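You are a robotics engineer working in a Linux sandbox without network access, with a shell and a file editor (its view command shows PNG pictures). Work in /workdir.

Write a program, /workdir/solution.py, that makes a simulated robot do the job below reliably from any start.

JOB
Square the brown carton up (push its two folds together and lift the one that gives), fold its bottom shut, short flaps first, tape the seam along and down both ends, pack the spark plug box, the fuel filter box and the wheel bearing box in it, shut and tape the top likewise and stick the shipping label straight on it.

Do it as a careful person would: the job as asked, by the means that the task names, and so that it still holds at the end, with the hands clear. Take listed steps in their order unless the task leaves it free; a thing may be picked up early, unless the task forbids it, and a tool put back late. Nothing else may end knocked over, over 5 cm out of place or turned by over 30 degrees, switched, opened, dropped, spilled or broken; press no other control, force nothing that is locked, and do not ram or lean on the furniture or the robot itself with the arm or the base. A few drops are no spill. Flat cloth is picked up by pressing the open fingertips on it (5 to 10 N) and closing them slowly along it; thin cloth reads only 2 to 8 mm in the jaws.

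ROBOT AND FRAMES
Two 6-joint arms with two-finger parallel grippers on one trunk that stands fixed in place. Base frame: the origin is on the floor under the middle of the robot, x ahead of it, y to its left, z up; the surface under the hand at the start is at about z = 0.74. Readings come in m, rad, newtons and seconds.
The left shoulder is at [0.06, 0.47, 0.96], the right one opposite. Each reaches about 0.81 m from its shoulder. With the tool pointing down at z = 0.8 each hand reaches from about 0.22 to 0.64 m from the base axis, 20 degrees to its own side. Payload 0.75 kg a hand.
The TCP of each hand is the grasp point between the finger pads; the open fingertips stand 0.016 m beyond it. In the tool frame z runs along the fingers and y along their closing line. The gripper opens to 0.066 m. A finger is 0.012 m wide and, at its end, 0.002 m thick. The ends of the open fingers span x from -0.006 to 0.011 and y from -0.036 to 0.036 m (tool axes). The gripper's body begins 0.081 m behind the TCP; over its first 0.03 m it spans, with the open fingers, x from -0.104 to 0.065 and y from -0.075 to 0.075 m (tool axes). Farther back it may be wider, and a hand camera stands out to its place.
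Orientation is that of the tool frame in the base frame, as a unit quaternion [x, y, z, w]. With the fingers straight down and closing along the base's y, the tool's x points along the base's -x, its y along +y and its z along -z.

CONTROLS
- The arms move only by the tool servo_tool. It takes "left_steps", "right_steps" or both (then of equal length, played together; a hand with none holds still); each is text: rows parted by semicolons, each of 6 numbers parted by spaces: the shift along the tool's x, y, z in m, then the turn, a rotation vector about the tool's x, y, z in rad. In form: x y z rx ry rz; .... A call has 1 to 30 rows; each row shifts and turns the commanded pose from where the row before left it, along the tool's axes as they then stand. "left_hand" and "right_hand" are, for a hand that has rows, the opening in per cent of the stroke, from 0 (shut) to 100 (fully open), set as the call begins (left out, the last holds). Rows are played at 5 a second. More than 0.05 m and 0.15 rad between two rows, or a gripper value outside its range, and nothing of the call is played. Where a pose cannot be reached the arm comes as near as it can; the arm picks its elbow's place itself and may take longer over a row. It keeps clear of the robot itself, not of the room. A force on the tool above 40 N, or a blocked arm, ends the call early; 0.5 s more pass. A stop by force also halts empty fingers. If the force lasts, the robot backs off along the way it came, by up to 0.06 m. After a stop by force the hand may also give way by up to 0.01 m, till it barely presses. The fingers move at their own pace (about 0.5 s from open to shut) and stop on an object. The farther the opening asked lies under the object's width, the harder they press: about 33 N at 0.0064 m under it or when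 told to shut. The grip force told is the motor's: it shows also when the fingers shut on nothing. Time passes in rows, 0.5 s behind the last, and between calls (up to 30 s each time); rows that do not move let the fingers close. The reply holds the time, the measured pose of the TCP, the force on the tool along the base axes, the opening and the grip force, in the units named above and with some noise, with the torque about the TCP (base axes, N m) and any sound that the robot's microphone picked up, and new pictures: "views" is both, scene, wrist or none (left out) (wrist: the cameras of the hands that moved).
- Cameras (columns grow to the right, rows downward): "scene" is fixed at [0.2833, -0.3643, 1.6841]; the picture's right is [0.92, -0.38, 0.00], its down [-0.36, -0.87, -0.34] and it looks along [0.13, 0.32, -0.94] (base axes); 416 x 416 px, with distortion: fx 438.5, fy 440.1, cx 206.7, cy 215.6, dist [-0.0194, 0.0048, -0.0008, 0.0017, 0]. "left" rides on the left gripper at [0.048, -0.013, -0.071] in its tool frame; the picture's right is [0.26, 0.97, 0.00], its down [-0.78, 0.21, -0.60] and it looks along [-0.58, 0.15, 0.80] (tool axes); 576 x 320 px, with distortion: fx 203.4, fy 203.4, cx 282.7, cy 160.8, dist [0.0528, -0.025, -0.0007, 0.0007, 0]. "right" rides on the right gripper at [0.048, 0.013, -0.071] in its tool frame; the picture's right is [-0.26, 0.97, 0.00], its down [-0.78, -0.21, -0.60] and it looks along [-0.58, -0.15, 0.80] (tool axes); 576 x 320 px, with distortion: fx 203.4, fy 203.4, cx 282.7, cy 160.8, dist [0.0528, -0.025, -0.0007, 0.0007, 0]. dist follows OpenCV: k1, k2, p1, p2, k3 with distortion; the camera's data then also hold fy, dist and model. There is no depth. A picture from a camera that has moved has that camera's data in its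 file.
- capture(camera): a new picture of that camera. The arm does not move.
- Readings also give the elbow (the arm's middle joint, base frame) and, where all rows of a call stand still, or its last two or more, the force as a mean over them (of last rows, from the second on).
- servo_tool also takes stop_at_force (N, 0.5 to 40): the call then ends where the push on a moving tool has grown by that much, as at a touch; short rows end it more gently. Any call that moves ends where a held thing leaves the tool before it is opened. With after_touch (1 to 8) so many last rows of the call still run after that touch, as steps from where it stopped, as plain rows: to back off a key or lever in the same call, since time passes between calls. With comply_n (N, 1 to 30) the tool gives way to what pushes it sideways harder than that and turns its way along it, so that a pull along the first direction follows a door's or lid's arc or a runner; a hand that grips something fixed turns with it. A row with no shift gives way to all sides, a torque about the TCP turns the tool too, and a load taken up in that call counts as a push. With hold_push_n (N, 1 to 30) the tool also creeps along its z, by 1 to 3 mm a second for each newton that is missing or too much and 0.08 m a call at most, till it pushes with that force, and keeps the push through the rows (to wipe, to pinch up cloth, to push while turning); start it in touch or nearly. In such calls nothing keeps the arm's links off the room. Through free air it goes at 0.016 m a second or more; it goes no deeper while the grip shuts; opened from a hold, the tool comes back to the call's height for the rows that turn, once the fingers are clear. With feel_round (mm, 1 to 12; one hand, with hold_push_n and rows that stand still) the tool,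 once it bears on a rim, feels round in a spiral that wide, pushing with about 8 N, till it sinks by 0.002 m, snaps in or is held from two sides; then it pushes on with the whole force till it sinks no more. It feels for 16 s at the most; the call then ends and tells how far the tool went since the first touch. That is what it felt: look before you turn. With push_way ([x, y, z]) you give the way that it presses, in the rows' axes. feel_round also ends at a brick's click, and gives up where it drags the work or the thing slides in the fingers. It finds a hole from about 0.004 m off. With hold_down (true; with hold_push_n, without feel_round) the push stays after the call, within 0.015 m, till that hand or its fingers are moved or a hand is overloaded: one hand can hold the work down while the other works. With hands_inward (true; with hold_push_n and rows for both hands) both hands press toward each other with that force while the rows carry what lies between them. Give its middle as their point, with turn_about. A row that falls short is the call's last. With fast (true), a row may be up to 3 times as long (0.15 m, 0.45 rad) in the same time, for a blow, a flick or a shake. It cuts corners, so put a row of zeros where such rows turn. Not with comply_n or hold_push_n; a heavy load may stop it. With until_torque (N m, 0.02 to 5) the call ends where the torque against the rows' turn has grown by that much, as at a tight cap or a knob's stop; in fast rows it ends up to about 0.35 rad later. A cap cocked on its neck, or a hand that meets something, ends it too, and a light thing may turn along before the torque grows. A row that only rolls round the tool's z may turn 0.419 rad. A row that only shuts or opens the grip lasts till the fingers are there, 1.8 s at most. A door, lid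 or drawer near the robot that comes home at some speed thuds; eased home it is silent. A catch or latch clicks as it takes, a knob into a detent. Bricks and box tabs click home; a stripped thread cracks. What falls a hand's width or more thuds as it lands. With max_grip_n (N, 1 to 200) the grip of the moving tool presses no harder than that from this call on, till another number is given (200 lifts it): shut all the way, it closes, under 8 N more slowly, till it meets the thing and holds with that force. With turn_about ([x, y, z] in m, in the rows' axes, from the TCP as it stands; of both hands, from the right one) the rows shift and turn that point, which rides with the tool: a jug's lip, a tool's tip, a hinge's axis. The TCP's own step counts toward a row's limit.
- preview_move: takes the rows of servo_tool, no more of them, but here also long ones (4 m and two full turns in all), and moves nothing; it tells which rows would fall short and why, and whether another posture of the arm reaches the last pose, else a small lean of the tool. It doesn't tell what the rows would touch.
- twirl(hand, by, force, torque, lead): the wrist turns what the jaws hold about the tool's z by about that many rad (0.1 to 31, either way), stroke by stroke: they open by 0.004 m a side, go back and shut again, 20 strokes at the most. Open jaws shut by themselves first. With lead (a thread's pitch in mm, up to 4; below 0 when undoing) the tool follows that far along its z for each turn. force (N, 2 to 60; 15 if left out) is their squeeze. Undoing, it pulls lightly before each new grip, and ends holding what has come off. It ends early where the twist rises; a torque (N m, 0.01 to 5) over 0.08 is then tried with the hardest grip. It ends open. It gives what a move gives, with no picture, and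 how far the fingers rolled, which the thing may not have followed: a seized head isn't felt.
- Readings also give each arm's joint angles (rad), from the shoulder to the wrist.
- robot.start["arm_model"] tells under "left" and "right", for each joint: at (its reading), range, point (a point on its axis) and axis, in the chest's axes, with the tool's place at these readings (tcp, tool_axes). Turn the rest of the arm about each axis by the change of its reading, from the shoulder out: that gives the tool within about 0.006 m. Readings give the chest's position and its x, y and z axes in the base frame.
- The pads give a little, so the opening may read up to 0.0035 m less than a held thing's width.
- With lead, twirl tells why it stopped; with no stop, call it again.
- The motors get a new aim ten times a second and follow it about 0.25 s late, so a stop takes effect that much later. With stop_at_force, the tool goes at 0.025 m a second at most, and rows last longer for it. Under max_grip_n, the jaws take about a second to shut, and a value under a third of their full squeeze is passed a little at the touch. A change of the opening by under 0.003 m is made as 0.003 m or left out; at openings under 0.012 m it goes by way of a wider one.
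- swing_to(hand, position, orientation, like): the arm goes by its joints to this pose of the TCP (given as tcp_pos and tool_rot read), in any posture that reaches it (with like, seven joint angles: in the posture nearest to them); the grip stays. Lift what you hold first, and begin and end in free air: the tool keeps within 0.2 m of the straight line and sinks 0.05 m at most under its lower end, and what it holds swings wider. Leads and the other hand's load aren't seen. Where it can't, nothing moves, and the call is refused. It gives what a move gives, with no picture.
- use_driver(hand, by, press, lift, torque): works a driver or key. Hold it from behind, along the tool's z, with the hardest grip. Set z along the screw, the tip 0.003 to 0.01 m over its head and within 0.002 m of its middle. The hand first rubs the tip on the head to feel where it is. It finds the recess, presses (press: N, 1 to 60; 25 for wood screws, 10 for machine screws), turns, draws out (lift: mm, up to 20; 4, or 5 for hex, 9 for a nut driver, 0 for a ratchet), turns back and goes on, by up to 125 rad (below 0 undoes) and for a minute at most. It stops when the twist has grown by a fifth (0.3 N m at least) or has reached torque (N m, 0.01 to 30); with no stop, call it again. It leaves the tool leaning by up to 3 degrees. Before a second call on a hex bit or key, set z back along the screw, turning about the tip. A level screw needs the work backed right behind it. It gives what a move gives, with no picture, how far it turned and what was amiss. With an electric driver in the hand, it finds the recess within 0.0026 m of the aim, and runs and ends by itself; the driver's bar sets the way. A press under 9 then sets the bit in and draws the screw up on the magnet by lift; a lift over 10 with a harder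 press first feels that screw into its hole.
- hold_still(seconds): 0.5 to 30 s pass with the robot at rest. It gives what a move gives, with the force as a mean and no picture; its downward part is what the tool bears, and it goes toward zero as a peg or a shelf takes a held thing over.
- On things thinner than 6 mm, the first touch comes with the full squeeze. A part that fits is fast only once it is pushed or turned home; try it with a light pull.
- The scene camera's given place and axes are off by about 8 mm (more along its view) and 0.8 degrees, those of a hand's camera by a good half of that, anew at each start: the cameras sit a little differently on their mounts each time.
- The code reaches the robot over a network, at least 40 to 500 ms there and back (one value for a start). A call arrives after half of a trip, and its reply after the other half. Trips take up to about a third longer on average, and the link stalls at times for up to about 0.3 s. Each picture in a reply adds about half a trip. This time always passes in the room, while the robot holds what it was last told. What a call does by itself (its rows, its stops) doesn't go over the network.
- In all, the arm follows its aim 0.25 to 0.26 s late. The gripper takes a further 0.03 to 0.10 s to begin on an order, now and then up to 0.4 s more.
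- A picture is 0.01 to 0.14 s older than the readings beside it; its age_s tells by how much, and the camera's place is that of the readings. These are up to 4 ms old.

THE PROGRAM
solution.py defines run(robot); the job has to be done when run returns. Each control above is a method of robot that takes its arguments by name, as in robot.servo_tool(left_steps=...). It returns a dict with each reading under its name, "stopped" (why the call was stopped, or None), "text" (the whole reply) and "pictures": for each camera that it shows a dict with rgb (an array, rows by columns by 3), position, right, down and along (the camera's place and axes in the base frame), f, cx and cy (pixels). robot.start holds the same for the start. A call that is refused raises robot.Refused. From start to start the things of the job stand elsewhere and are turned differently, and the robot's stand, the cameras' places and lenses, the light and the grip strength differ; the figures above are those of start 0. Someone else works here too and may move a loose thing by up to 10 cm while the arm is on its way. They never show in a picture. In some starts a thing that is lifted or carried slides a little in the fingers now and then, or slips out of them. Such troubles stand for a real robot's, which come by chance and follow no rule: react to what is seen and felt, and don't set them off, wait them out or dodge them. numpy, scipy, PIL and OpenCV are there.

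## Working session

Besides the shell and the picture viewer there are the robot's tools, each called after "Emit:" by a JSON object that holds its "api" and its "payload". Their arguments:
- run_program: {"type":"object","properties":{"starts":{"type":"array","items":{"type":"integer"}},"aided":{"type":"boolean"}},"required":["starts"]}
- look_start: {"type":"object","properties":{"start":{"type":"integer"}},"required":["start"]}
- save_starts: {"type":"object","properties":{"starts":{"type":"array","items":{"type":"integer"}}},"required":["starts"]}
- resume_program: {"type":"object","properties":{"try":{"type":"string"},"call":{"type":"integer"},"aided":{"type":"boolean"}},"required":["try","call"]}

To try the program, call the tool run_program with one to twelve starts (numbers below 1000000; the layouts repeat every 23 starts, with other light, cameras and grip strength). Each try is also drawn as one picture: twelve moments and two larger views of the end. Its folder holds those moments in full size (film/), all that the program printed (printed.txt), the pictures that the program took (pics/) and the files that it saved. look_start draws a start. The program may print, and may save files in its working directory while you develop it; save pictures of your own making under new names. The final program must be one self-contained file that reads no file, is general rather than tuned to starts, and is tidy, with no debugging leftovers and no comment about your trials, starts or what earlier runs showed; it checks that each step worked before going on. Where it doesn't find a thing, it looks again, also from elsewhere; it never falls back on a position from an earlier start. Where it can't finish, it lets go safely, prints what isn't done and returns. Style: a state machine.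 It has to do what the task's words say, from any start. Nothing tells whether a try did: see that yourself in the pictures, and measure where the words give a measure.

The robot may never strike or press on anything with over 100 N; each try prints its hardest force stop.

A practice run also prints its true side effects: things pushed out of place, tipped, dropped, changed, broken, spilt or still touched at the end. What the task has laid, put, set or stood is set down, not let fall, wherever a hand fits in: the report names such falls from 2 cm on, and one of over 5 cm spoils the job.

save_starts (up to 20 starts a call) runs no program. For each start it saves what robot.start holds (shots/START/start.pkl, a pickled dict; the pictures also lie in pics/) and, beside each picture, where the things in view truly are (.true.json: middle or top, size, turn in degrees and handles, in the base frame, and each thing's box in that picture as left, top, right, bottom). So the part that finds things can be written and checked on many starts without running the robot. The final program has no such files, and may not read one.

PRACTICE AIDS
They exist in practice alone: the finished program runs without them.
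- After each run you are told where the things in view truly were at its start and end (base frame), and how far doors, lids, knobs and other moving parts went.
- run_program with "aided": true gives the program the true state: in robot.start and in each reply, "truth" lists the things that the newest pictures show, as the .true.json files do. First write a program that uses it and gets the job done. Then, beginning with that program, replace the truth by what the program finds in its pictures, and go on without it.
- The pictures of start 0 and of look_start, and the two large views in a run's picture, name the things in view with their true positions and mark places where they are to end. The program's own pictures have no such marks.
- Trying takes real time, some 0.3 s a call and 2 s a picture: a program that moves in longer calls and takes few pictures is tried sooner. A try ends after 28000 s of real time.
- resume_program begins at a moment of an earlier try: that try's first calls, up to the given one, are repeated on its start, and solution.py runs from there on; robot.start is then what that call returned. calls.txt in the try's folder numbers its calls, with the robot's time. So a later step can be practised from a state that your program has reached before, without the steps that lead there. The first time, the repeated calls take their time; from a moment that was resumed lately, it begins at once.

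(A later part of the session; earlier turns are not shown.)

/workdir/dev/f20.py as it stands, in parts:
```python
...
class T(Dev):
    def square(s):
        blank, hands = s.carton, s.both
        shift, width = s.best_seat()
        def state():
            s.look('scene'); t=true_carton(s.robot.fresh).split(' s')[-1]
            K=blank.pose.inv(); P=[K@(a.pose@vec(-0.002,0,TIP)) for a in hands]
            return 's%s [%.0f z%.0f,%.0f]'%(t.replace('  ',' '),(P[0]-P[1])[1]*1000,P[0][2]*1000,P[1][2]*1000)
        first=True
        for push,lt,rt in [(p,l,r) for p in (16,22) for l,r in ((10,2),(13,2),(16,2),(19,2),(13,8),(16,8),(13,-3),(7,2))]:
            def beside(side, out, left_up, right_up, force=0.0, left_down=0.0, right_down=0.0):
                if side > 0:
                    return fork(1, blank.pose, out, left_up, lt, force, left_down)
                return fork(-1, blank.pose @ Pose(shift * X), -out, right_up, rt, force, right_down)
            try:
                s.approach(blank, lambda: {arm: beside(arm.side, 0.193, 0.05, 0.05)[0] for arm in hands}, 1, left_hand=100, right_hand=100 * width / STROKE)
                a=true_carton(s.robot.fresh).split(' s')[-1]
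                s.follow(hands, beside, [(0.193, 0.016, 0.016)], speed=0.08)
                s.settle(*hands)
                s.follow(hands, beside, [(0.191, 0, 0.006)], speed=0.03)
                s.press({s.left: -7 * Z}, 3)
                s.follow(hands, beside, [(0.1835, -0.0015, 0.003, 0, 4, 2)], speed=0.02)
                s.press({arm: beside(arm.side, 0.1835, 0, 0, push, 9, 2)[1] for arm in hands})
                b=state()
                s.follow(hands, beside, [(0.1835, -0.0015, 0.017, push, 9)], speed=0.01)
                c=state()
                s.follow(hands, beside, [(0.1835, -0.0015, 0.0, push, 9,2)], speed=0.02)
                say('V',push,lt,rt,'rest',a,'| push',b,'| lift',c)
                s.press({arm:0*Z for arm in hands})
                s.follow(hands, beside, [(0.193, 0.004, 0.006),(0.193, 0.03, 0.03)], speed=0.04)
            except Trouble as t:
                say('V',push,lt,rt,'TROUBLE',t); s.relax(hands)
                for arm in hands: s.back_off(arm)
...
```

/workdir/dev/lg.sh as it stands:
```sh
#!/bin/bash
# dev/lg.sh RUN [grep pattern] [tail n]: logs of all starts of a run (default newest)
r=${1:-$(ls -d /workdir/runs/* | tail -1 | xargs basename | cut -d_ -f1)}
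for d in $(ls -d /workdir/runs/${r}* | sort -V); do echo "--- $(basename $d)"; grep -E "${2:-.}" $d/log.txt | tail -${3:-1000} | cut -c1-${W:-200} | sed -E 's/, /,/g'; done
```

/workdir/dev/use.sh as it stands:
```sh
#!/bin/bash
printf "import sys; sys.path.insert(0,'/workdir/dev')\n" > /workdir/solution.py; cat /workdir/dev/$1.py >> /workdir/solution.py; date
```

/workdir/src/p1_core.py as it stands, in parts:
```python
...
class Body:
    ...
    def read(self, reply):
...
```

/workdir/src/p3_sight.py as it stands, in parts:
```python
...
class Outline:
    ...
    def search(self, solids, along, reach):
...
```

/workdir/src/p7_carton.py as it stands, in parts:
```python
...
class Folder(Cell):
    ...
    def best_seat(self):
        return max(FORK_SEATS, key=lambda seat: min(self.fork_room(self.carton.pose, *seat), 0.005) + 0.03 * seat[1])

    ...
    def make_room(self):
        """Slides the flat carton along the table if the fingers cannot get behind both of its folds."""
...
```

Emit:
{"api": "run_program", "payload": {"starts": [119,135,94,102], "aided": true}}

```text
start 119: the program ran to its end; ended at 532 s after 402 calls; force stops 0; side effects: none; picture: runs/124_start119/film.png
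truly, at the start (base frame, m): spark plug box middle [0.299, -0.354, 0.759], turned -88.0 degrees; brown carton inside top [0.364, 0.077, 0.818], turned -67.0 degrees; fuel filter box middle [0.374, -0.377, 0.763], turned -88.0 degrees; wheel bearing box middle [0.376, -0.267, 0.758], turned -88.0 degrees; shipping label middle [0.503, -0.338, 0.821], turned -88.0 degrees; label feeder middle [0.529, -0.337, 0.783], turned -88.0 degrees; brown carton left bottom flap middle [0.314, 0.094, 0.748], turned to 0.0 degrees (shut 90.0, open 0.0); brown carton front bottom flap middle [0.323, 0.06, 0.742], turned to 0.0 degrees (shut 90.0, open 0.0); spares board middle [0.423, -0.32, 0.743], turned -88.0 degrees; brown carton left wall middle [0.392, 0.126, 0.748], turned to 2.0 degrees (shut 90.0, open 0.0); brown carton back bottom flap middle [0.381, -0.079, 0.751], turned to 0.0 degrees (shut 90.0, open 0.0); brown carton back wall middle [0.463, -0.045, 0.751], turned to 178.0 degrees (shut 90.0, open 0.0); brown carton left top flap middle [0.47, 0.159, 0.748], turned to 0.0 degrees (shut 90.0, open 0.0); brown carton front top flap middle [0.487, 0.128, 0.742], turned to 0.0 degrees (shut 90.0, open 0.0); brown carton right bottom flap middle [0.398, -0.11, 0.744], turned to -0.0 degrees (shut 90.0, open 0.0); brown carton right wall middle [0.476, -0.077, 0.744], turned to 2.0 degrees (shut 90.0, open 0.0)
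truly, at the end (base frame, m): brown carton middle [0.42, 0.116, 0.742], turned -71.0 degrees; spark plug box middle [0.299, -0.354, 0.759], turned -88.0 degrees; brown carton inside top [0.378, 0.102, 0.818], turned -71.0 degrees; fuel filter box middle [0.374, -0.377, 0.763], turned -88.0 degrees; wheel bearing box middle [0.376, -0.267, 0.758], turned -88.0 degrees; shipping label middle [0.503, -0.338, 0.821], turned -88.0 degrees; brown carton left wall middle [0.409, 0.15, 0.748], turned to 2.0 degrees (shut 90.0, open 0.0); brown carton right wall middle [0.479, -0.059, 0.744], turned to 2.0 degrees (shut 90.0, open 0.0); tape gun board middle [0.408, 0.335, 0.743], turned -88.0 degrees; red tape gun middle [0.407, 0.335, 0.775], turned 2.0 degrees; brown carton left top flap middle [0.489, 0.177, 0.748], turned to -0.1 degrees (shut 90.0, open 0.0); brown carton right top flap middle [0.56, -0.032, 0.745], turned to 0.3 degrees (shut 90.0, open 0.0); brown carton back wall middle [0.468, -0.025, 0.751], turned to 178.0 degrees (shut 90.0, open 0.0); brown carton left bottom flap middle [0.328, 0.123, 0.748], turned to -0.1 degrees (shut 90.0, open 0.0); brown carton right bottom flap middle [0.399, -0.086, 0.745], turned to 0.3 degrees (shut 90.0, open 0.0); brown carton back top flap middle [0.552, 0.003, 0.751], turned to 0.0 degrees (shut 90.0, open 0.0)
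truly, parts that move: brown carton left bottom flap turns from 90 (shut) to 0 (open) degrees: 0 at the start, -0.1 to 0 on the way, -0.1 at the end; brown carton front bottom flap turns from 90 (shut) to 0 (open) degrees: 0 at the start, 0 to 0 on the way, 0 at the end; brown carton left wall turns from 90 (shut) to 0 (open) degrees: 2 at the start, 2 to 9.5 on the way, 2 at the end; brown carton back bottom flap turns from 90 (shut) to 0 (open) degrees: 0 at the start, 0 to 0 on the way, 0 at the end; brown carton back wall turns from 90 (shut) to 0 (open) degrees: 178 at the start, 170.5 to 178 on the way, 178 at the end; brown carton left top flap turns from 90 (shut) to 0 (open) degrees: 0 at the start, -0.1 to 0 on the way, -0.1 at the end; brown carton front top flap turns from 90 (shut) to 0 (open) degrees: 0 at the start, 0 to 0.5 on the way, -0 at the end; brown carton right bottom flap turns from 90 (shut) to 0 (open) degrees: -0 at the start, -0 to 0.3 on the way, 0.3 at the end
Not done: square the carton up; shut and tape its bottom; pack the spark plug box; pack the fuel filter box; pack the wheel bearing box; shut and tape its top; stick the label straight on it.

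start 135: the program ran to its end; ended at 458 s after 401 calls; force stops 0; side effects: none; picture: runs/124_start135/film.png
truly, at the start (base frame, m): spark plug box middle [0.355, -0.325, 0.759], turned -90.0 degrees; brown carton inside top [0.42, 0.105, 0.818], turned -90.0 degrees; fuel filter box middle [0.43, -0.35, 0.763], turned -90.0 degrees; wheel bearing box middle [0.435, -0.24, 0.758], turned -90.0 degrees; shipping label middle [0.56, -0.315, 0.821], turned -90.0 degrees; brown carton left bottom flap middle [0.38, 0.14, 0.748], turned to 0.0 degrees (shut 90.0, open 0.0); brown carton front bottom flap middle [0.376, 0.105, 0.742], turned to 0.0 degrees (shut 90.0, open 0.0); brown carton back bottom flap middle [0.376, -0.045, 0.751], turned to 0.0 degrees (shut 90.0, open 0.0); brown carton left wall middle [0.465, 0.14, 0.748], turned to 2.0 degrees (shut 90.0, open 0.0); brown carton back wall middle [0.465, -0.045, 0.751], turned to 178.0 degrees (shut 90.0, open 0.0); spares board middle [0.48, -0.295, 0.743], turned -90.0 degrees; brown carton left top flap middle [0.55, 0.14, 0.748], turned to 0.0 degrees (shut 90.0, open 0.0); brown carton front top flap middle [0.554, 0.105, 0.742], turned to 0.0 degrees (shut 90.0, open 0.0); brown carton back top flap middle [0.554, -0.045, 0.751], turned to 0.0 degrees (shut 90.0, open 0.0); label feeder middle [0.586, -0.315, 0.783], turned -90.0 degrees; red tape gun middle [0.479, 0.34, 0.775], turned 0.0 degrees
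truly, at the end (base frame, m): brown carton middle [0.496, 0.096, 0.742], turned -97.0 degrees; spark plug box middle [0.355, -0.325, 0.759], turned -90.0 degrees; brown carton inside top [0.452, 0.101, 0.818], turned -97.0 degrees; fuel filter box middle [0.43, -0.35, 0.763], turned -90.0 degrees; wheel bearing box middle [0.435, -0.24, 0.758], turned -90.0 degrees; shipping label middle [0.56, -0.315, 0.821], turned -90.0 degrees; brown carton left wall middle [0.5, 0.131, 0.748], turned to 2.0 degrees (shut 90.0, open 0.0); brown carton right wall middle [0.475, -0.088, 0.744], turned to 2.0 degrees (shut 90.0, open 0.0); brown carton left bottom flap middle [0.415, 0.141, 0.749], turned to -0.8 degrees (shut 90.0, open 0.0); spares board middle [0.48, -0.295, 0.743], turned -90.0 degrees; brown carton right bottom flap middle [0.391, -0.078, 0.745], turned to 0.4 degrees (shut 90.0, open 0.0); brown carton back wall middle [0.479, -0.053, 0.751], turned to 178.0 degrees (shut 90.0, open 0.0); brown carton right top flap middle [0.559, -0.097, 0.745], turned to 0.3 degrees (shut 90.0, open 0.0); brown carton left top flap middle [0.584, 0.121, 0.748], turned to -0.1 degrees (shut 90.0, open 0.0); red tape gun middle [0.48, 0.351, 0.775], turned -4.0 degrees; tape gun board middle [0.481, 0.351, 0.743], turned -94.0 degrees
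truly, parts that move: brown carton left bottom flap turns from 90 (shut) to 0 (open) degrees: 0 at the start, -1 to 0 on the way, -0.8 at the end; brown carton front bottom flap turns from 90 (shut) to 0 (open) degrees: 0 at the start, 0 to 1 on the way, 0.7 at the end; brown carton back bottom flap turns from 90 (shut) to 0 (open) degrees: 0 at the start, 0 to 0 on the way, 0 at the end; brown carton left wall turns from 90 (shut) to 0 (open) degrees: 2 at the start, 2 to 7.8 on the way, 2 at the end; brown carton back wall turns from 90 (shut) to 0 (open) degrees: 178 at the start, 172.2 to 178 on the way, 178 at the end; brown carton left top flap turns from 90 (shut) to 0 (open) degrees: 0 at the start, -0.2 to 0 on the way, -0.1 at the end; brown carton front top flap turns from 90 (shut) to 0 (open) degrees: 0 at the start, 0 to 0.3 on the way, 0.3 at the end; brown carton back top flap turns from 90 (shut) to 0 (open) degrees: 0 at the start, 0 to 0 on the way, 0 at the end
Not done: square the carton up; shut and tape its bottom; pack the spark plug box; pack the fuel filter box; pack the wheel bearing box; shut and tape its top; stick the label straight on it.

start 94: the program ran to its end; ended at 385 s after 416 calls; force stops 0; side effects: none; picture: runs/124_start94/film.png
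truly, at the start (base frame, m): spark plug box middle [0.366, -0.309, 0.759], turned -91.0 degrees; brown carton inside top [0.421, 0.121, 0.818], turned -92.0 degrees; fuel filter box middle [0.44, -0.336, 0.763], turned -91.0 degrees; wheel bearing box middle [0.447, -0.226, 0.758], turned -91.0 degrees; shipping label middle [0.571, -0.303, 0.821], turned -91.0 degrees; spares board middle [0.491, -0.281, 0.743], turned -91.0 degrees; brown carton right bottom flap middle [0.374, -0.062, 0.744], turned to -0.0 degrees (shut 90.0, open 0.0); label feeder middle [0.597, -0.303, 0.783], turned -91.0 degrees; brown carton right wall middle [0.459, -0.066, 0.744], turned to 2.0 degrees (shut 90.0, open 0.0); brown carton back bottom flap middle [0.371, -0.027, 0.751], turned to 0.0 degrees (shut 90.0, open 0.0); brown carton back wall middle [0.46, -0.03, 0.751], turned to 178.0 degrees (shut 90.0, open 0.0); brown carton front bottom flap middle [0.377, 0.123, 0.742], turned to 0.0 degrees (shut 90.0, open 0.0); brown carton left bottom flap middle [0.382, 0.158, 0.748], turned to 0.0 degrees (shut 90.0, open 0.0); brown carton back top flap middle [0.549, -0.034, 0.751], turned to 0.0 degrees (shut 90.0, open 0.0); brown carton left wall middle [0.467, 0.154, 0.748], turned to 2.0 degrees (shut 90.0, open 0.0); brown carton left top flap middle [0.552, 0.151, 0.748], turned to 0.0 degrees (shut 90.0, open 0.0)
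truly, at the end (base frame, m): brown carton middle [0.453, 0.122, 0.742], turned -85.0 degrees; spark plug box middle [0.366, -0.309, 0.759], turned -91.0 degrees; brown carton inside top [0.409, 0.118, 0.818], turned -85.0 degrees; fuel filter box middle [0.44, -0.336, 0.763], turned -91.0 degrees; wheel bearing box middle [0.447, -0.226, 0.758], turned -91.0 degrees; shipping label middle [0.571, -0.303, 0.821], turned -91.0 degrees; brown carton left wall middle [0.45, 0.157, 0.748], turned to 2.0 degrees (shut 90.0, open 0.0); brown carton right wall middle [0.47, -0.062, 0.744], turned to 2.0 degrees (shut 90.0, open 0.0); brown carton left bottom flap middle [0.365, 0.15, 0.748], turned to -0.3 degrees (shut 90.0, open 0.0); brown carton right bottom flap middle [0.385, -0.069, 0.745], turned to 0.6 degrees (shut 90.0, open 0.0); brown carton back wall middle [0.467, -0.027, 0.751], turned to 178.0 degrees (shut 90.0, open 0.0); brown carton left top flap middle [0.535, 0.165, 0.748], turned to 0.1 degrees (shut 90.0, open 0.0); spares board middle [0.491, -0.281, 0.743], turned -91.0 degrees; brown carton front bottom flap middle [0.365, 0.114, 0.742], turned to 0.7 degrees (shut 90.0, open 0.0); brown carton back bottom flap middle [0.378, -0.035, 0.751], turned to -0.2 degrees (shut 90.0, open 0.0); brown carton back top flap middle [0.555, -0.019, 0.751], turned to 0.0 degrees (shut 90.0, open 0.0)
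truly, parts that move: brown carton right bottom flap turns from 90 (shut) to 0 (open) degrees: -0 at the start, -0 to 0.6 on the way, 0.6 at the end; brown carton right wall turns from 90 (shut) to 0 (open) degrees: 2 at the start, 2 to 8.4 on the way, 2 at the end; brown carton back bottom flap turns from 90 (shut) to 0 (open) degrees: 0 at the start, -0.2 to 0 on the way, -0.2 at the end; brown carton back wall turns from 90 (shut) to 0 (open) degrees: 178 at the start, 171.6 to 178 on the way, 178 at the end; brown carton front bottom flap turns from 90 (shut) to 0 (open) degrees: 0 at the start, 0 to 0.7 on the way, 0.7 at the end; brown carton left bottom flap turns from 90 (shut) to 0 (open) degrees: 0 at the start, -0.3 to 0.1 on the way, -0.3 at the end; brown carton back top flap turns from 90 (shut) to 0 (open) degrees: 0 at the start, 0 to 0 on the way, 0 at the end; brown carton left wall turns from 90 (shut) to 0 (open) degrees: 2 at the start, 2 to 8.4 on the way, 2 at the end
Not done: square the carton up; shut and tape its bottom; pack the spark plug box; pack the fuel filter box; pack the wheel bearing box; shut and tape its top; stick the label straight on it.

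start 102: the program ran to its end; ended at 544 s after 404 calls; force stops 0; side effects: none; picture: runs/124_start102/film.png
truly, at the start (base frame, m): spark plug box middle [0.364, -0.362, 0.759], turned -92.0 degrees; brown carton inside top [0.395, 0.058, 0.818], turned -75.0 degrees; fuel filter box middle [0.438, -0.39, 0.763], turned -92.0 degrees; wheel bearing box middle [0.447, -0.28, 0.758], turned -92.0 degrees; shipping label middle [0.57, -0.359, 0.821], turned -92.0 degrees; brown carton front bottom flap middle [0.352, 0.047, 0.742], turned to 0.0 degrees (shut 90.0, open 0.0); brown carton left bottom flap middle [0.347, 0.082, 0.748], turned to 0.0 degrees (shut 90.0, open 0.0); brown carton back bottom flap middle [0.391, -0.098, 0.751], turned to 0.0 degrees (shut 90.0, open 0.0); brown carton left wall middle [0.429, 0.103, 0.748], turned to 2.0 degrees (shut 90.0, open 0.0); brown carton back wall middle [0.476, -0.075, 0.751], turned to 178.0 degrees (shut 90.0, open 0.0); brown carton right bottom flap middle [0.403, -0.131, 0.744], turned to -0.0 degrees (shut 90.0, open 0.0); brown carton right wall middle [0.485, -0.11, 0.744], turned to 2.0 degrees (shut 90.0, open 0.0); brown carton left top flap middle [0.511, 0.125, 0.748], turned to 0.0 degrees (shut 90.0, open 0.0); brown carton front top flap middle [0.524, 0.092, 0.742], turned to 0.0 degrees (shut 90.0, open 0.0); brown carton back top flap middle [0.562, -0.053, 0.751], turned to 0.0 degrees (shut 90.0, open 0.0); label feeder middle [0.596, -0.36, 0.783], turned -92.0 degrees
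truly, at the end (base frame, m): brown carton middle [0.508, 0.023, 0.742], turned -83.0 degrees; spark plug box middle [0.365, -0.361, 0.759], turned -92.0 degrees; brown carton inside top [0.464, 0.018, 0.819], turned -83.0 degrees; fuel filter box middle [0.439, -0.388, 0.763], turned -92.0 degrees; wheel bearing box middle [0.448, -0.279, 0.758], turned -92.0 degrees; shipping label middle [0.57, -0.358, 0.821], turned -92.0 degrees; brown carton left wall middle [0.503, 0.058, 0.749], turned to 2.0 degrees (shut 90.0, open 0.0); brown carton right wall middle [0.53, -0.161, 0.745], turned to 2.0 degrees (shut 90.0, open 0.0); spares board middle [0.491, -0.335, 0.743], turned -92.0 degrees; label feeder middle [0.596, -0.359, 0.783], turned -92.0 degrees; brown carton left top flap middle [0.588, 0.068, 0.748], turned to -0.1 degrees (shut 90.0, open 0.0); brown carton back wall middle [0.525, -0.126, 0.752], turned to 178.0 degrees (shut 90.0, open 0.0); brown carton right top flap middle [0.614, -0.151, 0.745], turned to 0.4 degrees (shut 90.0, open 0.0); brown carton right bottom flap middle [0.445, -0.171, 0.746], turned to 1.1 degrees (shut 90.0, open 0.0); brown carton left bottom flap middle [0.419, 0.048, 0.749], turned to -0.1 degrees (shut 90.0, open 0.0); brown carton back top flap middle [0.614, -0.115, 0.751], turned to 0.0 degrees (shut 90.0, open 0.0)
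truly, parts that move: brown carton front bottom flap turns from 90 (shut) to 0 (open) degrees: 0 at the start, 0 to 0.5 on the way, 0.5 at the end; brown carton left bottom flap turns from 90 (shut) to 0 (open) degrees: 0 at the start, -0.1 to 0.1 on the way, -0.1 at the end; brown carton back bottom flap turns from 90 (shut) to 0 (open) degrees: 0 at the start, -1.6 to 0 on the way, -1.2 at the end; brown carton left wall turns from 90 (shut) to 0 (open) degrees: 2 at the start, 2 to 9.7 on the way, 2 at the end; brown carton back wall turns from 90 (shut) to 0 (open) degrees: 178 at the start, 170.3 to 178 on the way, 178 at the end; brown carton right bottom flap turns from 90 (shut) to 0 (open) degrees: -0 at the start, -0 to 1.1 on the way, 1.1 at the end; brown carton right wall turns from 90 (shut) to 0 (open) degrees: 2 at the start, 2 to 9.7 on the way, 2 at the end; brown carton left top flap turns from 90 (shut) to 0 (open) degrees: 0 at the start, -0.1 to 0 on the way, -0.1 at the end
Not done: square the carton up; shut and tape its bottom; pack the spark plug box; pack the fuel filter box; pack the wheel bearing box; shut and tape its top; stick the label straight on it.
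```

```bash
cd /workdir; dev/lg.sh 124 "^V" | sed -E 's/rest 88.0 +\|//; s/  +/ /g'
```

```text
--- 124_start94
V 16 10 2 rest 85.5 rise1/-3 | push s85.6 rise1/-3 [370 z-0,2] | lift s85.3 rise-1/-6 [370 z0,17]
V 16 13 2 rest 85.5 rise1/-3 | push s85.5 rise2/-3 [370 z1,3] | lift s80.2 rise1/-9 [369 z1,18]
V 16 16 2 rest 85.5 rise1/-3 | push s85.6 rise2/-2 [369 z1,2] | lift s85.4 rise0/-5 [369 z1,17]
V 16 19 2 rest 85.5 rise1/-3 | push s85.8 rise1/-3 [370 z2,4] | lift s85.7 rise-1/-5 [369 z2,18]
V 16 13 8 rest 85.5 rise1/-3 | push s85.1 rise1/-4 [369 z1,4] | lift s79.0 rise1/-10 [368 z1,20]
V 16 16 8 rest 85.5 rise1/-3 | push s85.4 rise2/-3 [369 z2,1] | lift s85.2 rise-1/-6 [368 z1,18]
V 16 13 -3 rest 85.5 rise1/-3 | push s85.4 rise1/-4 [370 z2,4] | lift s85.3 rise-1/-6 [369 z1,17]
V 16 7 2 rest 85.5 rise1/-3 | push s85.3 rise1/-3 [371 z0,3] | lift s85.7 rise-1/-5 [369 z-1,19]
V 22 10 2 rest 85.5 rise1/-3 | push s85.8 rise1/-3 [362 z7,6] | lift s85.5 rise-2/-6 [359 z7,23]
V 22 13 2 rest 85.5 rise1/-3 | push s85.8 rise1/-3 [343 z10,5] | lift s85.5 rise-2/-6 [337 z10,21]
V 22 16 2 rest 85.1 rise1/-4 | push s85.0 rise1/-4 [360 z8,7] | lift s85.4 rise-2/-6 [359 z8,20]
V 22 19 2 rest 85.1 rise1/-4 | push s85.8 rise1/-3 [360 z8,6] | lift s85.5 rise-1/-6 [359 z8,21]
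V 22 13 8 rest 85.1 rise1/-4 | push s85.9 rise1/-3 [360 z7,6] | lift s85.1 rise1/-4 [303 z7,32]
V 22 16 8 rest 85.5 rise1/-3 | push s85.8 rise1/-3 [368 z1,5] | lift s80.6 rise1/-8 [366 z1,20]
V 22 13 -3 rest 85.5 rise1/-3 | push s85.8 rise2/-3 [370 z1,3] | lift s79.0 rise1/-10 [369 z1,22]
V 22 7 2 rest 85.5 rise1/-3 | push s85.3 rise1/-3 [371 z-1,3] | lift s85.5 rise-1/-6 [370 z-1,19]
--- 124_start102
V 16 10 2 rest 85.5 rise1/-3 | push s85.4 rise2/-3 [371 z0,4] | lift s85.2 rise-1/-6 [371 z-0,20]
V 16 13 2 rest 85.5 rise1/-3 | push s85.6 rise2/-2 [373 z0,2] | lift s79.4 rise1/-10 [371 z0,19]
V 16 16 2 rest 85.5 rise1/-3 | push s85.5 rise1/-3 [371 z2,4] | lift s85.5 rise-1/-6 [371 z1,19]
V 16 19 2 rest 85.5 rise1/-3 | push s85.5 rise1/-3 [371 z2,4] | lift s85.6 rise-1/-6 [370 z2,21]
V 16 13 8 rest 85.5 rise1/-3 | push s85.5 rise1/-3 [372 z0,4] | lift s80.9 rise1/-8 [369 z1,19]
V 16 16 8 rest 85.5 rise1/-3 | push s85.4 rise2/-3 [371 z1,2] | lift s85.5 rise1/-3 [317 z4,27]
V 16 13 -3 rest 85.5 rise1/-3 | push s85.5 rise1/-3 [371 z0,5] | lift s79.4 rise1/-10 [370 z0,20]
V 16 7 2 rest 85.8 rise1/-3 | push s85.4 rise1/-4 [371 z-1,6] | lift s85.3 rise-1/-6 [370 z-1,18]
V 22 10 2 rest 85.8 rise1/-3 | push s85.1 rise1/-4 [371 z-0,6] | lift s80.5 rise1/-9 [370 z-0,18]
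V 22 13 2 rest 85.1 rise1/-4 | push s85.1 rise1/-4 [371 z-0,5] | lift s78.3 rise1/-11 [369 z0,23]
V 22 16 2 rest 85.1 rise1/-4 | push s84.7 rise1/-4 [371 z0,6] | lift s78.6 rise1/-10 [369 z1,22]
V 22 19 2 rest 85.1 rise1/-4 | push s85.0 rise1/-4 [370 z2,7] | lift s78.8 rise1/-10 [368 z1,23]
V 22 13 8 rest 85.2 rise1/-4 | push s85.0 rise1/-4 [370 z0,9] | lift s80.2 rise1/-9 [368 z0,20]
V 22 16 8 rest 85.1 rise1/-4 | push s85.1 rise1/-4 [370 z1,7] | lift s79.8 rise1/-9 [368 z1,22]
V 22 13 -3 rest 85.1 rise1/-4 | push s84.0 rise1/-5 [372 z0,8] | lift s78.1 rise1/-11 [370 z1,24]
V 22 7 2 rest 85.1 rise1/-4 | push s85.4 rise1/-4 [371 z-0,7] | lift s85.2 rise-1/-6 [371 z-1,20]
--- 124_start119
V 16 10 2 rest 85.5 rise1/-3 | push s85.5 rise3/-2 [372 z1,2] | lift s85.5 rise0/-4 [372 z0,16]
V 16 13 2 rest 85.5 rise1/-3 | push s85.8 rise1/-3 [370 z2,6] | lift s85.4 rise-2/-6 [370 z1,21]
V 16 16 2 rest 85.5 rise1/-3 | push s85.8 rise1/-3 [372 z3,5] | lift s85.4 rise-2/-6 [371 z3,20]
V 16 19 2 rest 85.5 rise1/-3 | push s85.4 rise2/-3 [371 z2,3] | lift s85.1 rise-1/-6 [370 z2,18]
V 16 13 8 rest 85.5 rise1/-3 | push s85.6 rise2/-2 [370 z2,4] | lift s79.6 rise2/-8 [369 z1,20]
V 16 16 8 rest 85.5 rise1/-3 | push s85.5 rise1/-3 [370 z2,3] | lift s85.6 rise-1/-6 [369 z2,19]
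V 16 13 -3 rest 85.5 rise1/-3 | push s85.1 rise1/-4 [373 z2,3] | lift s85.2 rise-1/-6 [371 z2,19]
V 16 7 2 rest 85.5 rise1/-3 | push s85.4 rise1/-4 [371 z1,6] | lift s85.4 rise-2/-6 [371 z1,21]
V 22 10 2 rest 85.5 rise1/-3 | push s85.8 rise2/-2 [371 z1,3] | lift s85.4 rise0/-5 [370 z2,20]
V 22 13 2 rest 85.5 rise1/-3 | push s85.5 rise2/-3 [371 z2,4] | lift s85.5 rise-1/-6 [369 z2,21]
V 22 16 2 rest 85.5 rise1/-3 | push s85.6 rise2/-2 [370 z3,3] | lift s85.3 rise-0/-5 [371 z3,19]
V 22 19 2 rest 85.5 rise1/-3 | push s85.6 rise2/-2 [370 z3,5] | lift s79.9 rise1/-9 [368 z3,21]
V 22 13 8 rest 85.5 rise1/-3 | push s85.5 rise1/-3 [369 z2,4] | lift s85.2 rise-1/-6 [370 z2,20]
V 22 16 8 rest 85.5 rise1/-3 | push s85.5 rise1/-3 [370 z3,9] | lift s78.3 rise1/-10 [367 z4,27]
V 22 13 -3 rest 85.5 rise1/-3 | push s85.4 rise2/-3 [371 z2,3] | lift s78.7 rise1/-10 [370 z2,21]
V 22 7 2 rest 85.5 rise1/-3 | push s85.4 rise1/-4 [371 z0,7] | lift s85.5 rise-2/-6 [370 z0,22]
--- 124_start135
V 16 10 2 rest 85.5 rise1/-3 | push s85.6 rise1/-3 [371 z-0,5] | lift s85.4 rise-1/-5 [371 z0,20]
V 16 13 2 rest 85.5 rise1/-3 | push s85.6 rise2/-2 [370 z1,5] | lift s85.4 rise0/-5 [371 z1,18]
V 16 16 2 rest 85.5 rise1/-3 | push s85.7 rise2/-2 [369 z2,5] | lift s79.8 rise3/-8 [369 z1,19]
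V 16 19 2 rest 85.5 rise1/-3 | push s85.4 rise2/-3 [371 z1,4] | lift s84.9 rise-1/-6 [370 z2,20]
V 16 13 8 rest 85.5 rise1/-3 | push s85.5 rise2/-3 [370 z1,3] | lift s85.3 rise-0/-5 [368 z1,18]
V 16 16 8 rest 85.5 rise1/-3 | push s85.8 rise1/-3 [369 z1,9] | lift s80.2 rise1/-9 [368 z1,22]
V 16 13 -3 rest 85.5 rise1/-3 | push s85.7 rise2/-2 [372 z0,1] | lift s85.5 rise0/-4 [372 z0,16]
V 16 7 2 rest 85.5 rise1/-3 | push s85.4 rise2/-3 [371 z-1,6] | lift s85.8 rise-1/-5 [371 z-1,18]
V 22 10 2 rest 85.5 rise1/-3 | push s85.6 rise2/-2 [372 z-0,2] | lift s85.2 rise2/-3 [371 z0,3]
V 22 13 2 rest 85.5 rise1/-3 | push s85.4 rise2/-3 [370 z2,5] | lift s80.4 rise1/-9 [369 z1,19]
V 22 16 2 rest 85.5 rise1/-3 | push s85.6 rise1/-3 [370 z3,5] | lift s85.4 rise-1/-5 [369 z2,17]
V 22 19 2 rest 85.5 rise1/-3 | push s85.4 rise1/-4 [363 z7,7] | lift s85.2 rise-1/-6 [362 z7,21]
V 22 13 8 rest 85.5 rise1/-3 | push s85.5 rise1/-3 [362 z7,5] | lift s85.7 rise-1/-5 [361 z6,21]
V 22 16 8 rest 85.5 rise1/-3 | push s85.4 rise1/-4 [359 z8,6] | lift s85.5 rise1/-3 [297 z8,35]
V 22 13 -3 rest 85.5 rise1/-3 | push s85.5 rise1/-3 [371 z0,6] | lift s79.8 rise1/-9 [370 z-0,20]
V 22 7 2 rest 85.5 rise1/-3 | push s85.4 rise2/-3 [373 z-1,2] | lift s85.8 rise-1/-5 [373 z-1,17]
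```

```bash
cd /workdir/dev; python3 - <<'E'
s=open('f20.py').read()
s=s.replace("for push,lt,rt in [(p,l,r) for p in (16,22) for l,r in ((10,2),(13,2),(16,2),(19,2),(13,8),(16,8),(13,-3),(7,2))]:",
"for push,lt,rt in [(p,l,r) for p in (17,22) for r in (5,9,13,17) for l in (12,13,14)]:\n            s.attempt=0\n            for _ in range(3):\n                if s.make_room()=='square': break\n            shift, width = s.best_seat()")
s=s.replace("push, 9, 2)[1]","push, 11, 2)[1]").replace("0.017, push, 9)","0.017, push, 11)").replace("                b=state()\n","                b=''\n")
open('f20.py','w').write(s)
E
./use.sh f20
```

```text
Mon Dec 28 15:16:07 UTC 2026
```

Emit:
{"api": "run_program", "payload": {"starts": [119,135,109,26], "aided": true}}

```text
start 119: the program ran to its end; ended at 753 s after 569 calls; force stops 1, the hardest at 40 N; side effects: none; picture: runs/125_start119/film.png
truly, at the start (base frame, m): spark plug box middle [0.299, -0.354, 0.759], turned -88.0 degrees; brown carton inside top [0.364, 0.077, 0.818], turned -67.0 degrees; fuel filter box middle [0.374, -0.377, 0.763], turned -88.0 degrees; wheel bearing box middle [0.376, -0.267, 0.758], turned -88.0 degrees; shipping label middle [0.503, -0.338, 0.821], turned -88.0 degrees; label feeder middle [0.529, -0.337, 0.783], turned -88.0 degrees; brown carton left bottom flap middle [0.314, 0.094, 0.748], turned to 0.0 degrees (shut 90.0, open 0.0); brown carton front bottom flap middle [0.323, 0.06, 0.742], turned to 0.0 degrees (shut 90.0, open 0.0); spares board middle [0.423, -0.32, 0.743], turned -88.0 degrees; brown carton left wall middle [0.392, 0.126, 0.748], turned to 2.0 degrees (shut 90.0, open 0.0); brown carton back bottom flap middle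 [0.381, -0.079, 0.751], turned to 0.0 degrees (shut 90.0, open 0.0); brown carton back wall middle [0.463, -0.045, 0.751], turned to 178.0 degrees (shut 90.0, open 0.0); brown carton left top flap middle [0.47, 0.159, 0.748], turned to 0.0 degrees (shut 90.0, open 0.0); brown carton front top flap middle [0.487, 0.128, 0.742], turned to 0.0 degrees (shut 90.0, open 0.0); brown carton right bottom flap middle [0.398, -0.11, 0.744], turned to -0.0 degrees (shut 90.0, open 0.0); brown carton right wall middle [0.476, -0.077, 0.744], turned to 2.0 degrees (shut 90.0, open 0.0)
truly, at the end (base frame, m): brown carton middle [0.532, 0.036, 0.742], turned -88.0 degrees; brown carton inside top [0.488, 0.035, 0.819], turned -88.0 degrees; fuel filter box middle [0.375, -0.394, 0.763], turned -88.0 degrees; wheel bearing box middle [0.377, -0.284, 0.758], turned -88.0 degrees; shipping label middle [0.505, -0.354, 0.821], turned -89.0 degrees; brown carton left wall middle [0.531, 0.072, 0.748], turned to 2.0 degrees (shut 90.0, open 0.0); brown carton back wall middle [0.537, -0.113, 0.751], turned to 178.0 degrees (shut 90.0, open 0.0); brown carton left top flap middle [0.616, 0.074, 0.748], turned to -0.0 degrees (shut 90.0, open 0.0); brown carton left bottom flap middle [0.446, 0.069, 0.748], turned to 0.3 degrees (shut 90.0, open 0.0); brown carton right top flap middle [0.623, -0.146, 0.745], turned to 0.4 degrees (shut 90.0, open 0.0); brown carton back bottom flap middle [0.449, -0.116, 0.751], turned to 0.1 degrees (shut 90.0, open 0.0); brown carton back top flap middle [0.626, -0.11, 0.751], turned to -0.1 degrees (shut 90.0, open 0.0); brown carton front bottom flap middle [0.443, 0.033, 0.742], turned to 0.0 degrees (shut 90.0, open 0.0); label feeder middle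 [0.531, -0.353, 0.783], turned -89.0 degrees; spares board middle [0.423, -0.337, 0.743], turned -88.0 degrees; carton leaflet middle [0.761, -0.066, 0.873], turned -87.0 degrees
truly, parts that move: brown carton left bottom flap turns from 90 (shut) to 0 (open) degrees: 0 at the start, -0.1 to 0.4 on the way, 0.3 at the end; brown carton front bottom flap turns from 90 (shut) to 0 (open) degrees: 0 at the start, -0.1 to 0.5 on the way, 0 at the end; brown carton left wall turns from 90 (shut) to 0 (open) degrees: 2 at the start, 2 to 10.3 on the way, 2 at the end; brown carton back bottom flap turns from 90 (shut) to 0 (open) degrees: 0 at the start, -1.3 to 0.1 on the way, 0.1 at the end; brown carton back wall turns from 90 (shut) to 0 (open) degrees: 178 at the start, 169.7 to 178 on the way, 178 at the end; brown carton left top flap turns from 90 (shut) to 0 (open) degrees: 0 at the start, -0.1 to 0.1 on the way, -0 at the end; brown carton front top flap turns from 90 (shut) to 0 (open) degrees: 0 at the start, -0.1 to 0.5 on the way, -0 at the end; brown carton right bottom flap turns from 90 (shut) to 0 (open) degrees: -0 at the start, -0 to 1.3 on the way, 0.3 at the end
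In square: the left arm cannot follow a path near [0.541 0.064 0.802].
Not done: square the carton up; shut and tape its bottom; pack the spark plug box; pack the fuel filter box; pack the wheel bearing box; shut and tape its top; stick the label straight on it.

start 135: the program ran to its end; ended at 669 s after 572 calls; force stops 1, the hardest at 40 N; side effects: none; picture: runs/125_start135/film.png
truly, at the start (base frame, m): spark plug box middle [0.355, -0.325, 0.759], turned -90.0 degrees; brown carton inside top [0.42, 0.105, 0.818], turned -90.0 degrees; fuel filter box middle [0.43, -0.35, 0.763], turned -90.0 degrees; wheel bearing box middle [0.435, -0.24, 0.758], turned -90.0 degrees; shipping label middle [0.56, -0.315, 0.821], turned -90.0 degrees; brown carton left bottom flap middle [0.38, 0.14, 0.748], turned to 0.0 degrees (shut 90.0, open 0.0); brown carton front bottom flap middle [0.376, 0.105, 0.742], turned to 0.0 degrees (shut 90.0, open 0.0); brown carton back bottom flap middle [0.376, -0.045, 0.751], turned to 0.0 degrees (shut 90.0, open 0.0); brown carton left wall middle [0.465, 0.14, 0.748], turned to 2.0 degrees (shut 90.0, open 0.0); brown carton back wall middle [0.465, -0.045, 0.751], turned to 178.0 degrees (shut 90.0, open 0.0); spares board middle [0.48, -0.295, 0.743], turned -90.0 degrees; brown carton left top flap middle [0.55, 0.14, 0.748], turned to 0.0 degrees (shut 90.0, open 0.0); brown carton front top flap middle [0.554, 0.105, 0.742], turned to 0.0 degrees (shut 90.0, open 0.0); brown carton back top flap middle [0.554, -0.045, 0.751], turned to 0.0 degrees (shut 90.0, open 0.0); label feeder middle [0.586, -0.315, 0.783], turned -90.0 degrees; red tape gun middle [0.479, 0.34, 0.775], turned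 0.0 degrees
truly, at the end (base frame, m): brown carton middle [0.417, 0.093, 0.742], turned -91.0 degrees; spark plug box middle [0.356, -0.324, 0.759], turned -90.0 degrees; brown carton inside top [0.373, 0.094, 0.818], turned -91.0 degrees; fuel filter box middle [0.431, -0.349, 0.763], turned -90.0 degrees; wheel bearing box middle [0.436, -0.239, 0.758], turned -90.0 degrees; shipping label middle [0.561, -0.315, 0.821], turned -90.0 degrees; brown carton left wall middle [0.418, 0.128, 0.748], turned to 2.0 degrees (shut 90.0, open 0.0); brown carton right wall middle [0.413, -0.092, 0.744], turned to 2.0 degrees (shut 90.0, open 0.0); brown carton left bottom flap middle [0.333, 0.13, 0.748], turned to -0.1 degrees (shut 90.0, open 0.0); brown carton left top flap middle [0.503, 0.126, 0.748], turned to 0.2 degrees (shut 90.0, open 0.0); brown carton right bottom flap middle [0.328, -0.09, 0.745], turned to 0.4 degrees (shut 90.0, open 0.0); brown carton back wall middle [0.414, -0.057, 0.751], turned to 178.0 degrees (shut 90.0, open 0.0); brown carton right top flap middle [0.498, -0.094, 0.745], turned to 0.6 degrees (shut 90.0, open 0.0); spares board middle [0.481, -0.295, 0.743], turned -90.0 degrees; tape gun board middle [0.48, 0.34, 0.743], turned -90.0 degrees; red tape gun middle [0.479, 0.34, 0.775], turned 0.0 degrees
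truly, parts that move: brown carton left bottom flap turns from 90 (shut) to 0 (open) degrees: 0 at the start, -0.1 to 0 on the way, -0.1 at the end; brown carton front bottom flap turns from 90 (shut) to 0 (open) degrees: 0 at the start, 0 to 0.5 on the way, 0.5 at the end; brown carton back bottom flap turns from 90 (shut) to 0 (open) degrees: 0 at the start, 0 to 0 on the way, -0 at the end; brown carton left wall turns from 90 (shut) to 0 (open) degrees: 2 at the start, 2 to 8.7 on the way, 2 at the end; brown carton back wall turns from 90 (shut) to 0 (open) degrees: 178 at the start, 171.3 to 178 on the way, 178 at the end; brown carton left top flap turns from 90 (shut) to 0 (open) degrees: 0 at the start, -0.1 to 0.5 on the way, 0.2 at the end; brown carton front top flap turns from 90 (shut) to 0 (open) degrees: 0 at the start, -0.1 to 0.4 on the way, 0 at the end; brown carton back top flap turns from 90 (shut) to 0 (open) degrees: 0 at the start, -0.3 to 0 on the way, -0.3 at the end
Not done: square the carton up; shut and tape its bottom; pack the spark plug box; pack the fuel filter box; pack the wheel bearing box; shut and tape its top; stick the label straight on it.

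start 109: the program ran to its end; ended at 721 s after 557 calls; force stops 0; side effects: none; picture: runs/125_start109/film.png
truly, at the start (base frame, m): spark plug box middle [0.357, -0.323, 0.759], turned -88.0 degrees; brown carton inside top [0.392, 0.097, 0.818], turned -85.0 degrees; fuel filter box middle [0.433, -0.346, 0.763], turned -88.0 degrees; wheel bearing box middle [0.434, -0.236, 0.758], turned -88.0 degrees; shipping label middle [0.562, -0.306, 0.821], turned -88.0 degrees; brown carton back bottom flap middle [0.362, -0.057, 0.751], turned to 0.0 degrees (shut 90.0, open 0.0); brown carton front bottom flap middle [0.348, 0.093, 0.742], turned to 0.0 degrees (shut 90.0, open 0.0); brown carton left bottom flap middle [0.349, 0.128, 0.748], turned to 0.0 degrees (shut 90.0, open 0.0); brown carton right bottom flap middle [0.369, -0.091, 0.744], turned to -0.0 degrees (shut 90.0, open 0.0); brown carton back wall middle [0.45, -0.049, 0.751], turned to 178.0 degrees (shut 90.0, open 0.0); spares board middle [0.481, -0.289, 0.743], turned -88.0 degrees; brown carton left wall middle [0.434, 0.136, 0.748], turned to 2.0 degrees (shut 90.0, open 0.0); label feeder middle [0.588, -0.305, 0.783], turned -88.0 degrees; brown carton right wall middle [0.453, -0.084, 0.744], turned to 2.0 degrees (shut 90.0, open 0.0); brown carton back top flap middle [0.539, -0.041, 0.751], turned to 0.0 degrees (shut 90.0, open 0.0); brown carton front top flap middle [0.525, 0.109, 0.742], turned to 0.0 degrees (shut 90.0, open 0.0)
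truly, at the end (base frame, m): brown carton middle [0.442, 0.09, 0.742], turned -76.0 degrees; spark plug box middle [0.357, -0.324, 0.759], turned -88.0 degrees; brown carton inside top [0.399, 0.08, 0.818], turned -76.0 degrees; fuel filter box middle [0.433, -0.346, 0.763], turned -88.0 degrees; wheel bearing box middle [0.434, -0.236, 0.758], turned -88.0 degrees; shipping label middle [0.562, -0.306, 0.821], turned -88.0 degrees; brown carton right wall middle [0.486, -0.089, 0.744], turned to 2.0 degrees (shut 90.0, open 0.0); brown carton left wall middle [0.434, 0.125, 0.748], turned to 2.0 degrees (shut 90.0, open 0.0); spares board middle [0.481, -0.289, 0.743], turned -88.0 degrees; brown carton right top flap middle [0.569, -0.069, 0.745], turned to 0.3 degrees (shut 90.0, open 0.0); brown carton back wall middle [0.478, -0.055, 0.751], turned to 178.0 degrees (shut 90.0, open 0.0); brown carton left bottom flap middle [0.351, 0.104, 0.748], turned to -0.1 degrees (shut 90.0, open 0.0); brown carton left top flap middle [0.516, 0.145, 0.748], turned to 0.0 degrees (shut 90.0, open 0.0); brown carton right bottom flap middle [0.404, -0.109, 0.745], turned to 1.2 degrees (shut 90.0, open 0.0); label feeder middle [0.588, -0.305, 0.783], turned -88.0 degrees; brown carton back top flap middle [0.564, -0.034, 0.751], turned to 0.1 degrees (shut 90.0, open 0.0)
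truly, parts that move: brown carton back bottom flap turns from 90 (shut) to 0 (open) degrees: 0 at the start, -1.3 to 0 on the way, -1.2 at the end; brown carton front bottom flap turns from 90 (shut) to 0 (open) degrees: 0 at the start, 0 to 0.6 on the way, 0.5 at the end; brown carton left bottom flap turns from 90 (shut) to 0 (open) degrees: 0 at the start, -0.2 to 0 on the way, -0.1 at the end; brown carton right bottom flap turns from 90 (shut) to 0 (open) degrees: -0 at the start, -0.2 to 2.2 on the way, 1.2 at the end; brown carton back wall turns from 90 (shut) to 0 (open) degrees: 178 at the start, 171.3 to 178 on the way, 178 at the end; brown carton left wall turns from 90 (shut) to 0 (open) degrees: 2 at the start, 2 to 8.7 on the way, 2 at the end; brown carton right wall turns from 90 (shut) to 0 (open) degrees: 2 at the start, 2 to 8.7 on the way, 2 at the end; brown carton back top flap turns from 90 (shut) to 0 (open) degrees: 0 at the start, 0 to 0.1 on the way, 0.1 at the end
Not done: square the carton up; shut and tape its bottom; pack the spark plug box; pack the fuel filter box; pack the wheel bearing box; shut and tape its top; stick the label straight on it.

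start 26: the program ran to its end; ended at 550 s after 528 calls; force stops 0; side effects: none; picture: runs/125_start26/film.png
truly, at the start (base frame, m): spark plug box middle [0.29, -0.354, 0.759], turned -95.0 degrees; brown carton inside top [0.338, 0.072, 0.818], turned -78.0 degrees; fuel filter box middle [0.363, -0.385, 0.763], turned -95.0 degrees; wheel bearing box middle [0.377, -0.276, 0.758], turned -95.0 degrees; shipping label middle [0.495, -0.361, 0.821], turned -95.0 degrees; label feeder middle [0.521, -0.363, 0.783], turned -95.0 degrees; spares board middle [0.417, -0.334, 0.743], turned -95.0 degrees; brown carton front bottom flap middle [0.295, 0.063, 0.742], turned to 0.0 degrees (shut 90.0, open 0.0); brown carton left bottom flap middle [0.291, 0.098, 0.748], turned to 0.0 degrees (shut 90.0, open 0.0); brown carton back bottom flap middle [0.326, -0.084, 0.751], turned to 0.0 degrees (shut 90.0, open 0.0); brown carton left wall middle [0.375, 0.116, 0.748], turned to 2.0 degrees (shut 90.0, open 0.0); brown carton back wall middle [0.413, -0.065, 0.751], turned to 178.0 degrees (shut 90.0, open 0.0); brown carton right bottom flap middle [0.337, -0.117, 0.744], turned to -0.0 degrees (shut 90.0, open 0.0); brown carton right wall middle [0.42, -0.1, 0.744], turned to 2.0 degrees (shut 90.0, open 0.0); brown carton left top flap middle [0.458, 0.133, 0.748], turned to 0.0 degrees (shut 90.0, open 0.0); brown carton front top flap middle [0.469, 0.1, 0.742], turned to 0.0 degrees (shut 90.0, open 0.0)
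truly, at the end (base frame, m): brown carton middle [0.406, 0.073, 0.742], turned -78.0 degrees; spark plug box middle [0.29, -0.354, 0.759], turned -95.0 degrees; brown carton inside top [0.362, 0.065, 0.818], turned -78.0 degrees; fuel filter box middle [0.363, -0.385, 0.763], turned -95.0 degrees; wheel bearing box middle [0.377, -0.276, 0.758], turned -95.0 degrees; shipping label middle [0.495, -0.361, 0.821], turned -95.0 degrees; brown carton left wall middle [0.399, 0.108, 0.748], turned to 2.0 degrees (shut 90.0, open 0.0); brown carton right wall middle [0.443, -0.108, 0.744], turned to 2.0 degrees (shut 90.0, open 0.0); brown carton left top flap middle [0.482, 0.125, 0.749], turned to -0.4 degrees (shut 90.0, open 0.0); brown carton left bottom flap middle [0.316, 0.091, 0.748], turned to -0.1 degrees (shut 90.0, open 0.0); brown carton back wall middle [0.436, -0.073, 0.751], turned to 178.0 degrees (shut 90.0, open 0.0); brown carton right bottom flap middle [0.36, -0.125, 0.745], turned to 0.4 degrees (shut 90.0, open 0.0); brown carton right top flap middle [0.526, -0.091, 0.745], turned to 0.4 degrees (shut 90.0, open 0.0); spares board middle [0.417, -0.334, 0.743], turned -95.0 degrees; tape gun board middle [0.486, 0.306, 0.743], turned -89.0 degrees; brown carton back bottom flap middle [0.349, -0.091, 0.751], turned to -0.1 degrees (shut 90.0, open 0.0)
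truly, parts that move: brown carton front bottom flap turns from 90 (shut) to 0 (open) degrees: 0 at the start, 0 to 0.5 on the way, 0.4 at the end; brown carton left bottom flap turns from 90 (shut) to 0 (open) degrees: 0 at the start, -0.1 to 0 on the way, -0.1 at the end; brown carton back bottom flap turns from 90 (shut) to 0 (open) degrees: 0 at the start, -0.1 to 0 on the way, -0.1 at the end; brown carton left wall turns from 90 (shut) to 0 (open) degrees: 2 at the start, 2 to 9 on the way, 2 at the end; brown carton back wall turns from 90 (shut) to 0 (open) degrees: 178 at the start, 171 to 178 on the way, 178 at the end; brown carton right bottom flap turns from 90 (shut) to 0 (open) degrees: -0 at the start, -0 to 0.4 on the way, 0.4 at the end; brown carton right wall turns from 90 (shut) to 0 (open) degrees: 2 at the start, 2 to 9 on the way, 2 at the end; brown carton left top flap turns from 90 (shut) to 0 (open) degrees: 0 at the start, -0.4 to 0 on the way, -0.4 at the end
Not done: square the carton up; shut and tape its bottom; pack the spark plug box; pack the fuel filter box; pack the wheel bearing box; shut and tape its top; stick the label straight on it.
```

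```bash
cd /workdir; python3 - <<'E'
import re,glob,collections
T=collections.OrderedDict()
for d in sorted(glob.glob('runs/125_*')):
    for l in open(d+'/log.txt'):
        if l.startswith('V'):
            w=l.split(); m=re.search(r'lift s([\d.]+).*\[(\d+) z(-?\d+),(-?\d+)',l)
            T.setdefault(tuple(w[1:4]),[]).append('%s %s z%s,%s'%('OPEN' if float(m[1])<83 else ' -- ',m[2],m[3].replace('-0','0'),m[4]) if m else 'TROUBLE')
for k,v in T.items(): print(' '.join('%2s'%x for x in k),' | '.join('%-15s'%x for x in v))
E
```

```text
17 12  5 OPEN 370 z1,18  | OPEN 371 z1,23  | OPEN 368 z1,21  | OPEN 368 z0,20 
17 13  5 OPEN 370 z1,17  | OPEN 370 z1,20  | OPEN 369 z1,20  | OPEN 368 z1,18 
17 14  5 OPEN 370 z1,22  | OPEN 370 z1,19  | OPEN 369 z1,19  | OPEN 368 z1,18 
17 12  9 OPEN 368 z0,18  | OPEN 368 z1,28  | OPEN 368 z0,19  | OPEN 367 z0,21 
17 13  9 OPEN 369 z1,19  | OPEN 370 z1,22  | OPEN 369 z0,15  | OPEN 367 z1,20 
17 14  9 OPEN 370 z1,18  | OPEN 368 z2,21  | OPEN 368 z1,19  |  --  368 z1,18 
17 12 13 OPEN 369 z1,18  |  --  370 z1,16  | OPEN 368 z0,18  | OPEN 367 z1,18 
17 13 13 OPEN 369 z0,18  | OPEN 368 z1,23  | OPEN 369 z1,14  | OPEN 366 z1,19 
17 14 13 OPEN 368 z1,18  | TROUBLE         | OPEN 368 z1,17  |  --  367 z1,16 
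17 12 17  --  369 z0,19  |  --  369 z1,20  |  --  368 z0,19  |  --  367 z0,16 
17 13 17 OPEN 368 z1,18  |  --  369 z2,21  |  --  368 z1,16  |  --  367 z1,17 
17 14 17 OPEN 368 z2,22  |  --  369 z2,21  |  --  369 z0,17  |  --  367 z1,17 
22 12  5 OPEN 369 z1,19  | OPEN 368 z3,21  |  --  370 z0,16  | OPEN 367 z1,21 
22 13  5 OPEN 370 z1,18  | OPEN 368 z2,25  | OPEN 369 z0,22  | OPEN 367 z1,21 
22 14  5 OPEN 371 z1,18  |  --  371 z3,18  |  --  370 z1,13  | OPEN 368 z1,22 
22 12  9 OPEN 369 z0,20  | OPEN 368 z3,23  | OPEN 369 z1,17  | OPEN 367 z1,20 
22 13  9 OPEN 369 z1,21  | OPEN 369 z2,25  |  --  306 z0,34  | OPEN 367 z1,19 
22 14  9 OPEN 370 z0,16  | OPEN 368 z3,24  | OPEN 369 z1,19  | OPEN 367 z1,20 
22 12 13 OPEN 368 z1,22  |  --  290 z10,28 | OPEN 369 z0,16  | TROUBLE         | OPEN 367 z1,19 
22 13 13 OPEN 369 z1,18  | OPEN 369 z1,22  | OPEN 369 z0,19  | OPEN 367 z1,18 
22 14 13 OPEN 369 z1,17  | OPEN 368 z2,20  | OPEN 368 z1,21  | OPEN 366 z1,19 
22 12 17 OPEN 368 z1,23  |  --  307 z2,28  | OPEN 368 z0,21  |  --  367 z1,17 
22 13 17 OPEN 368 z1,20  |  --  308 z2,29  | OPEN 368 z1,19  |  --  366 z1,18 
22 14 17 OPEN 368 z1,18  |  --  369 z1,16  |  --  366 z1,17 
```

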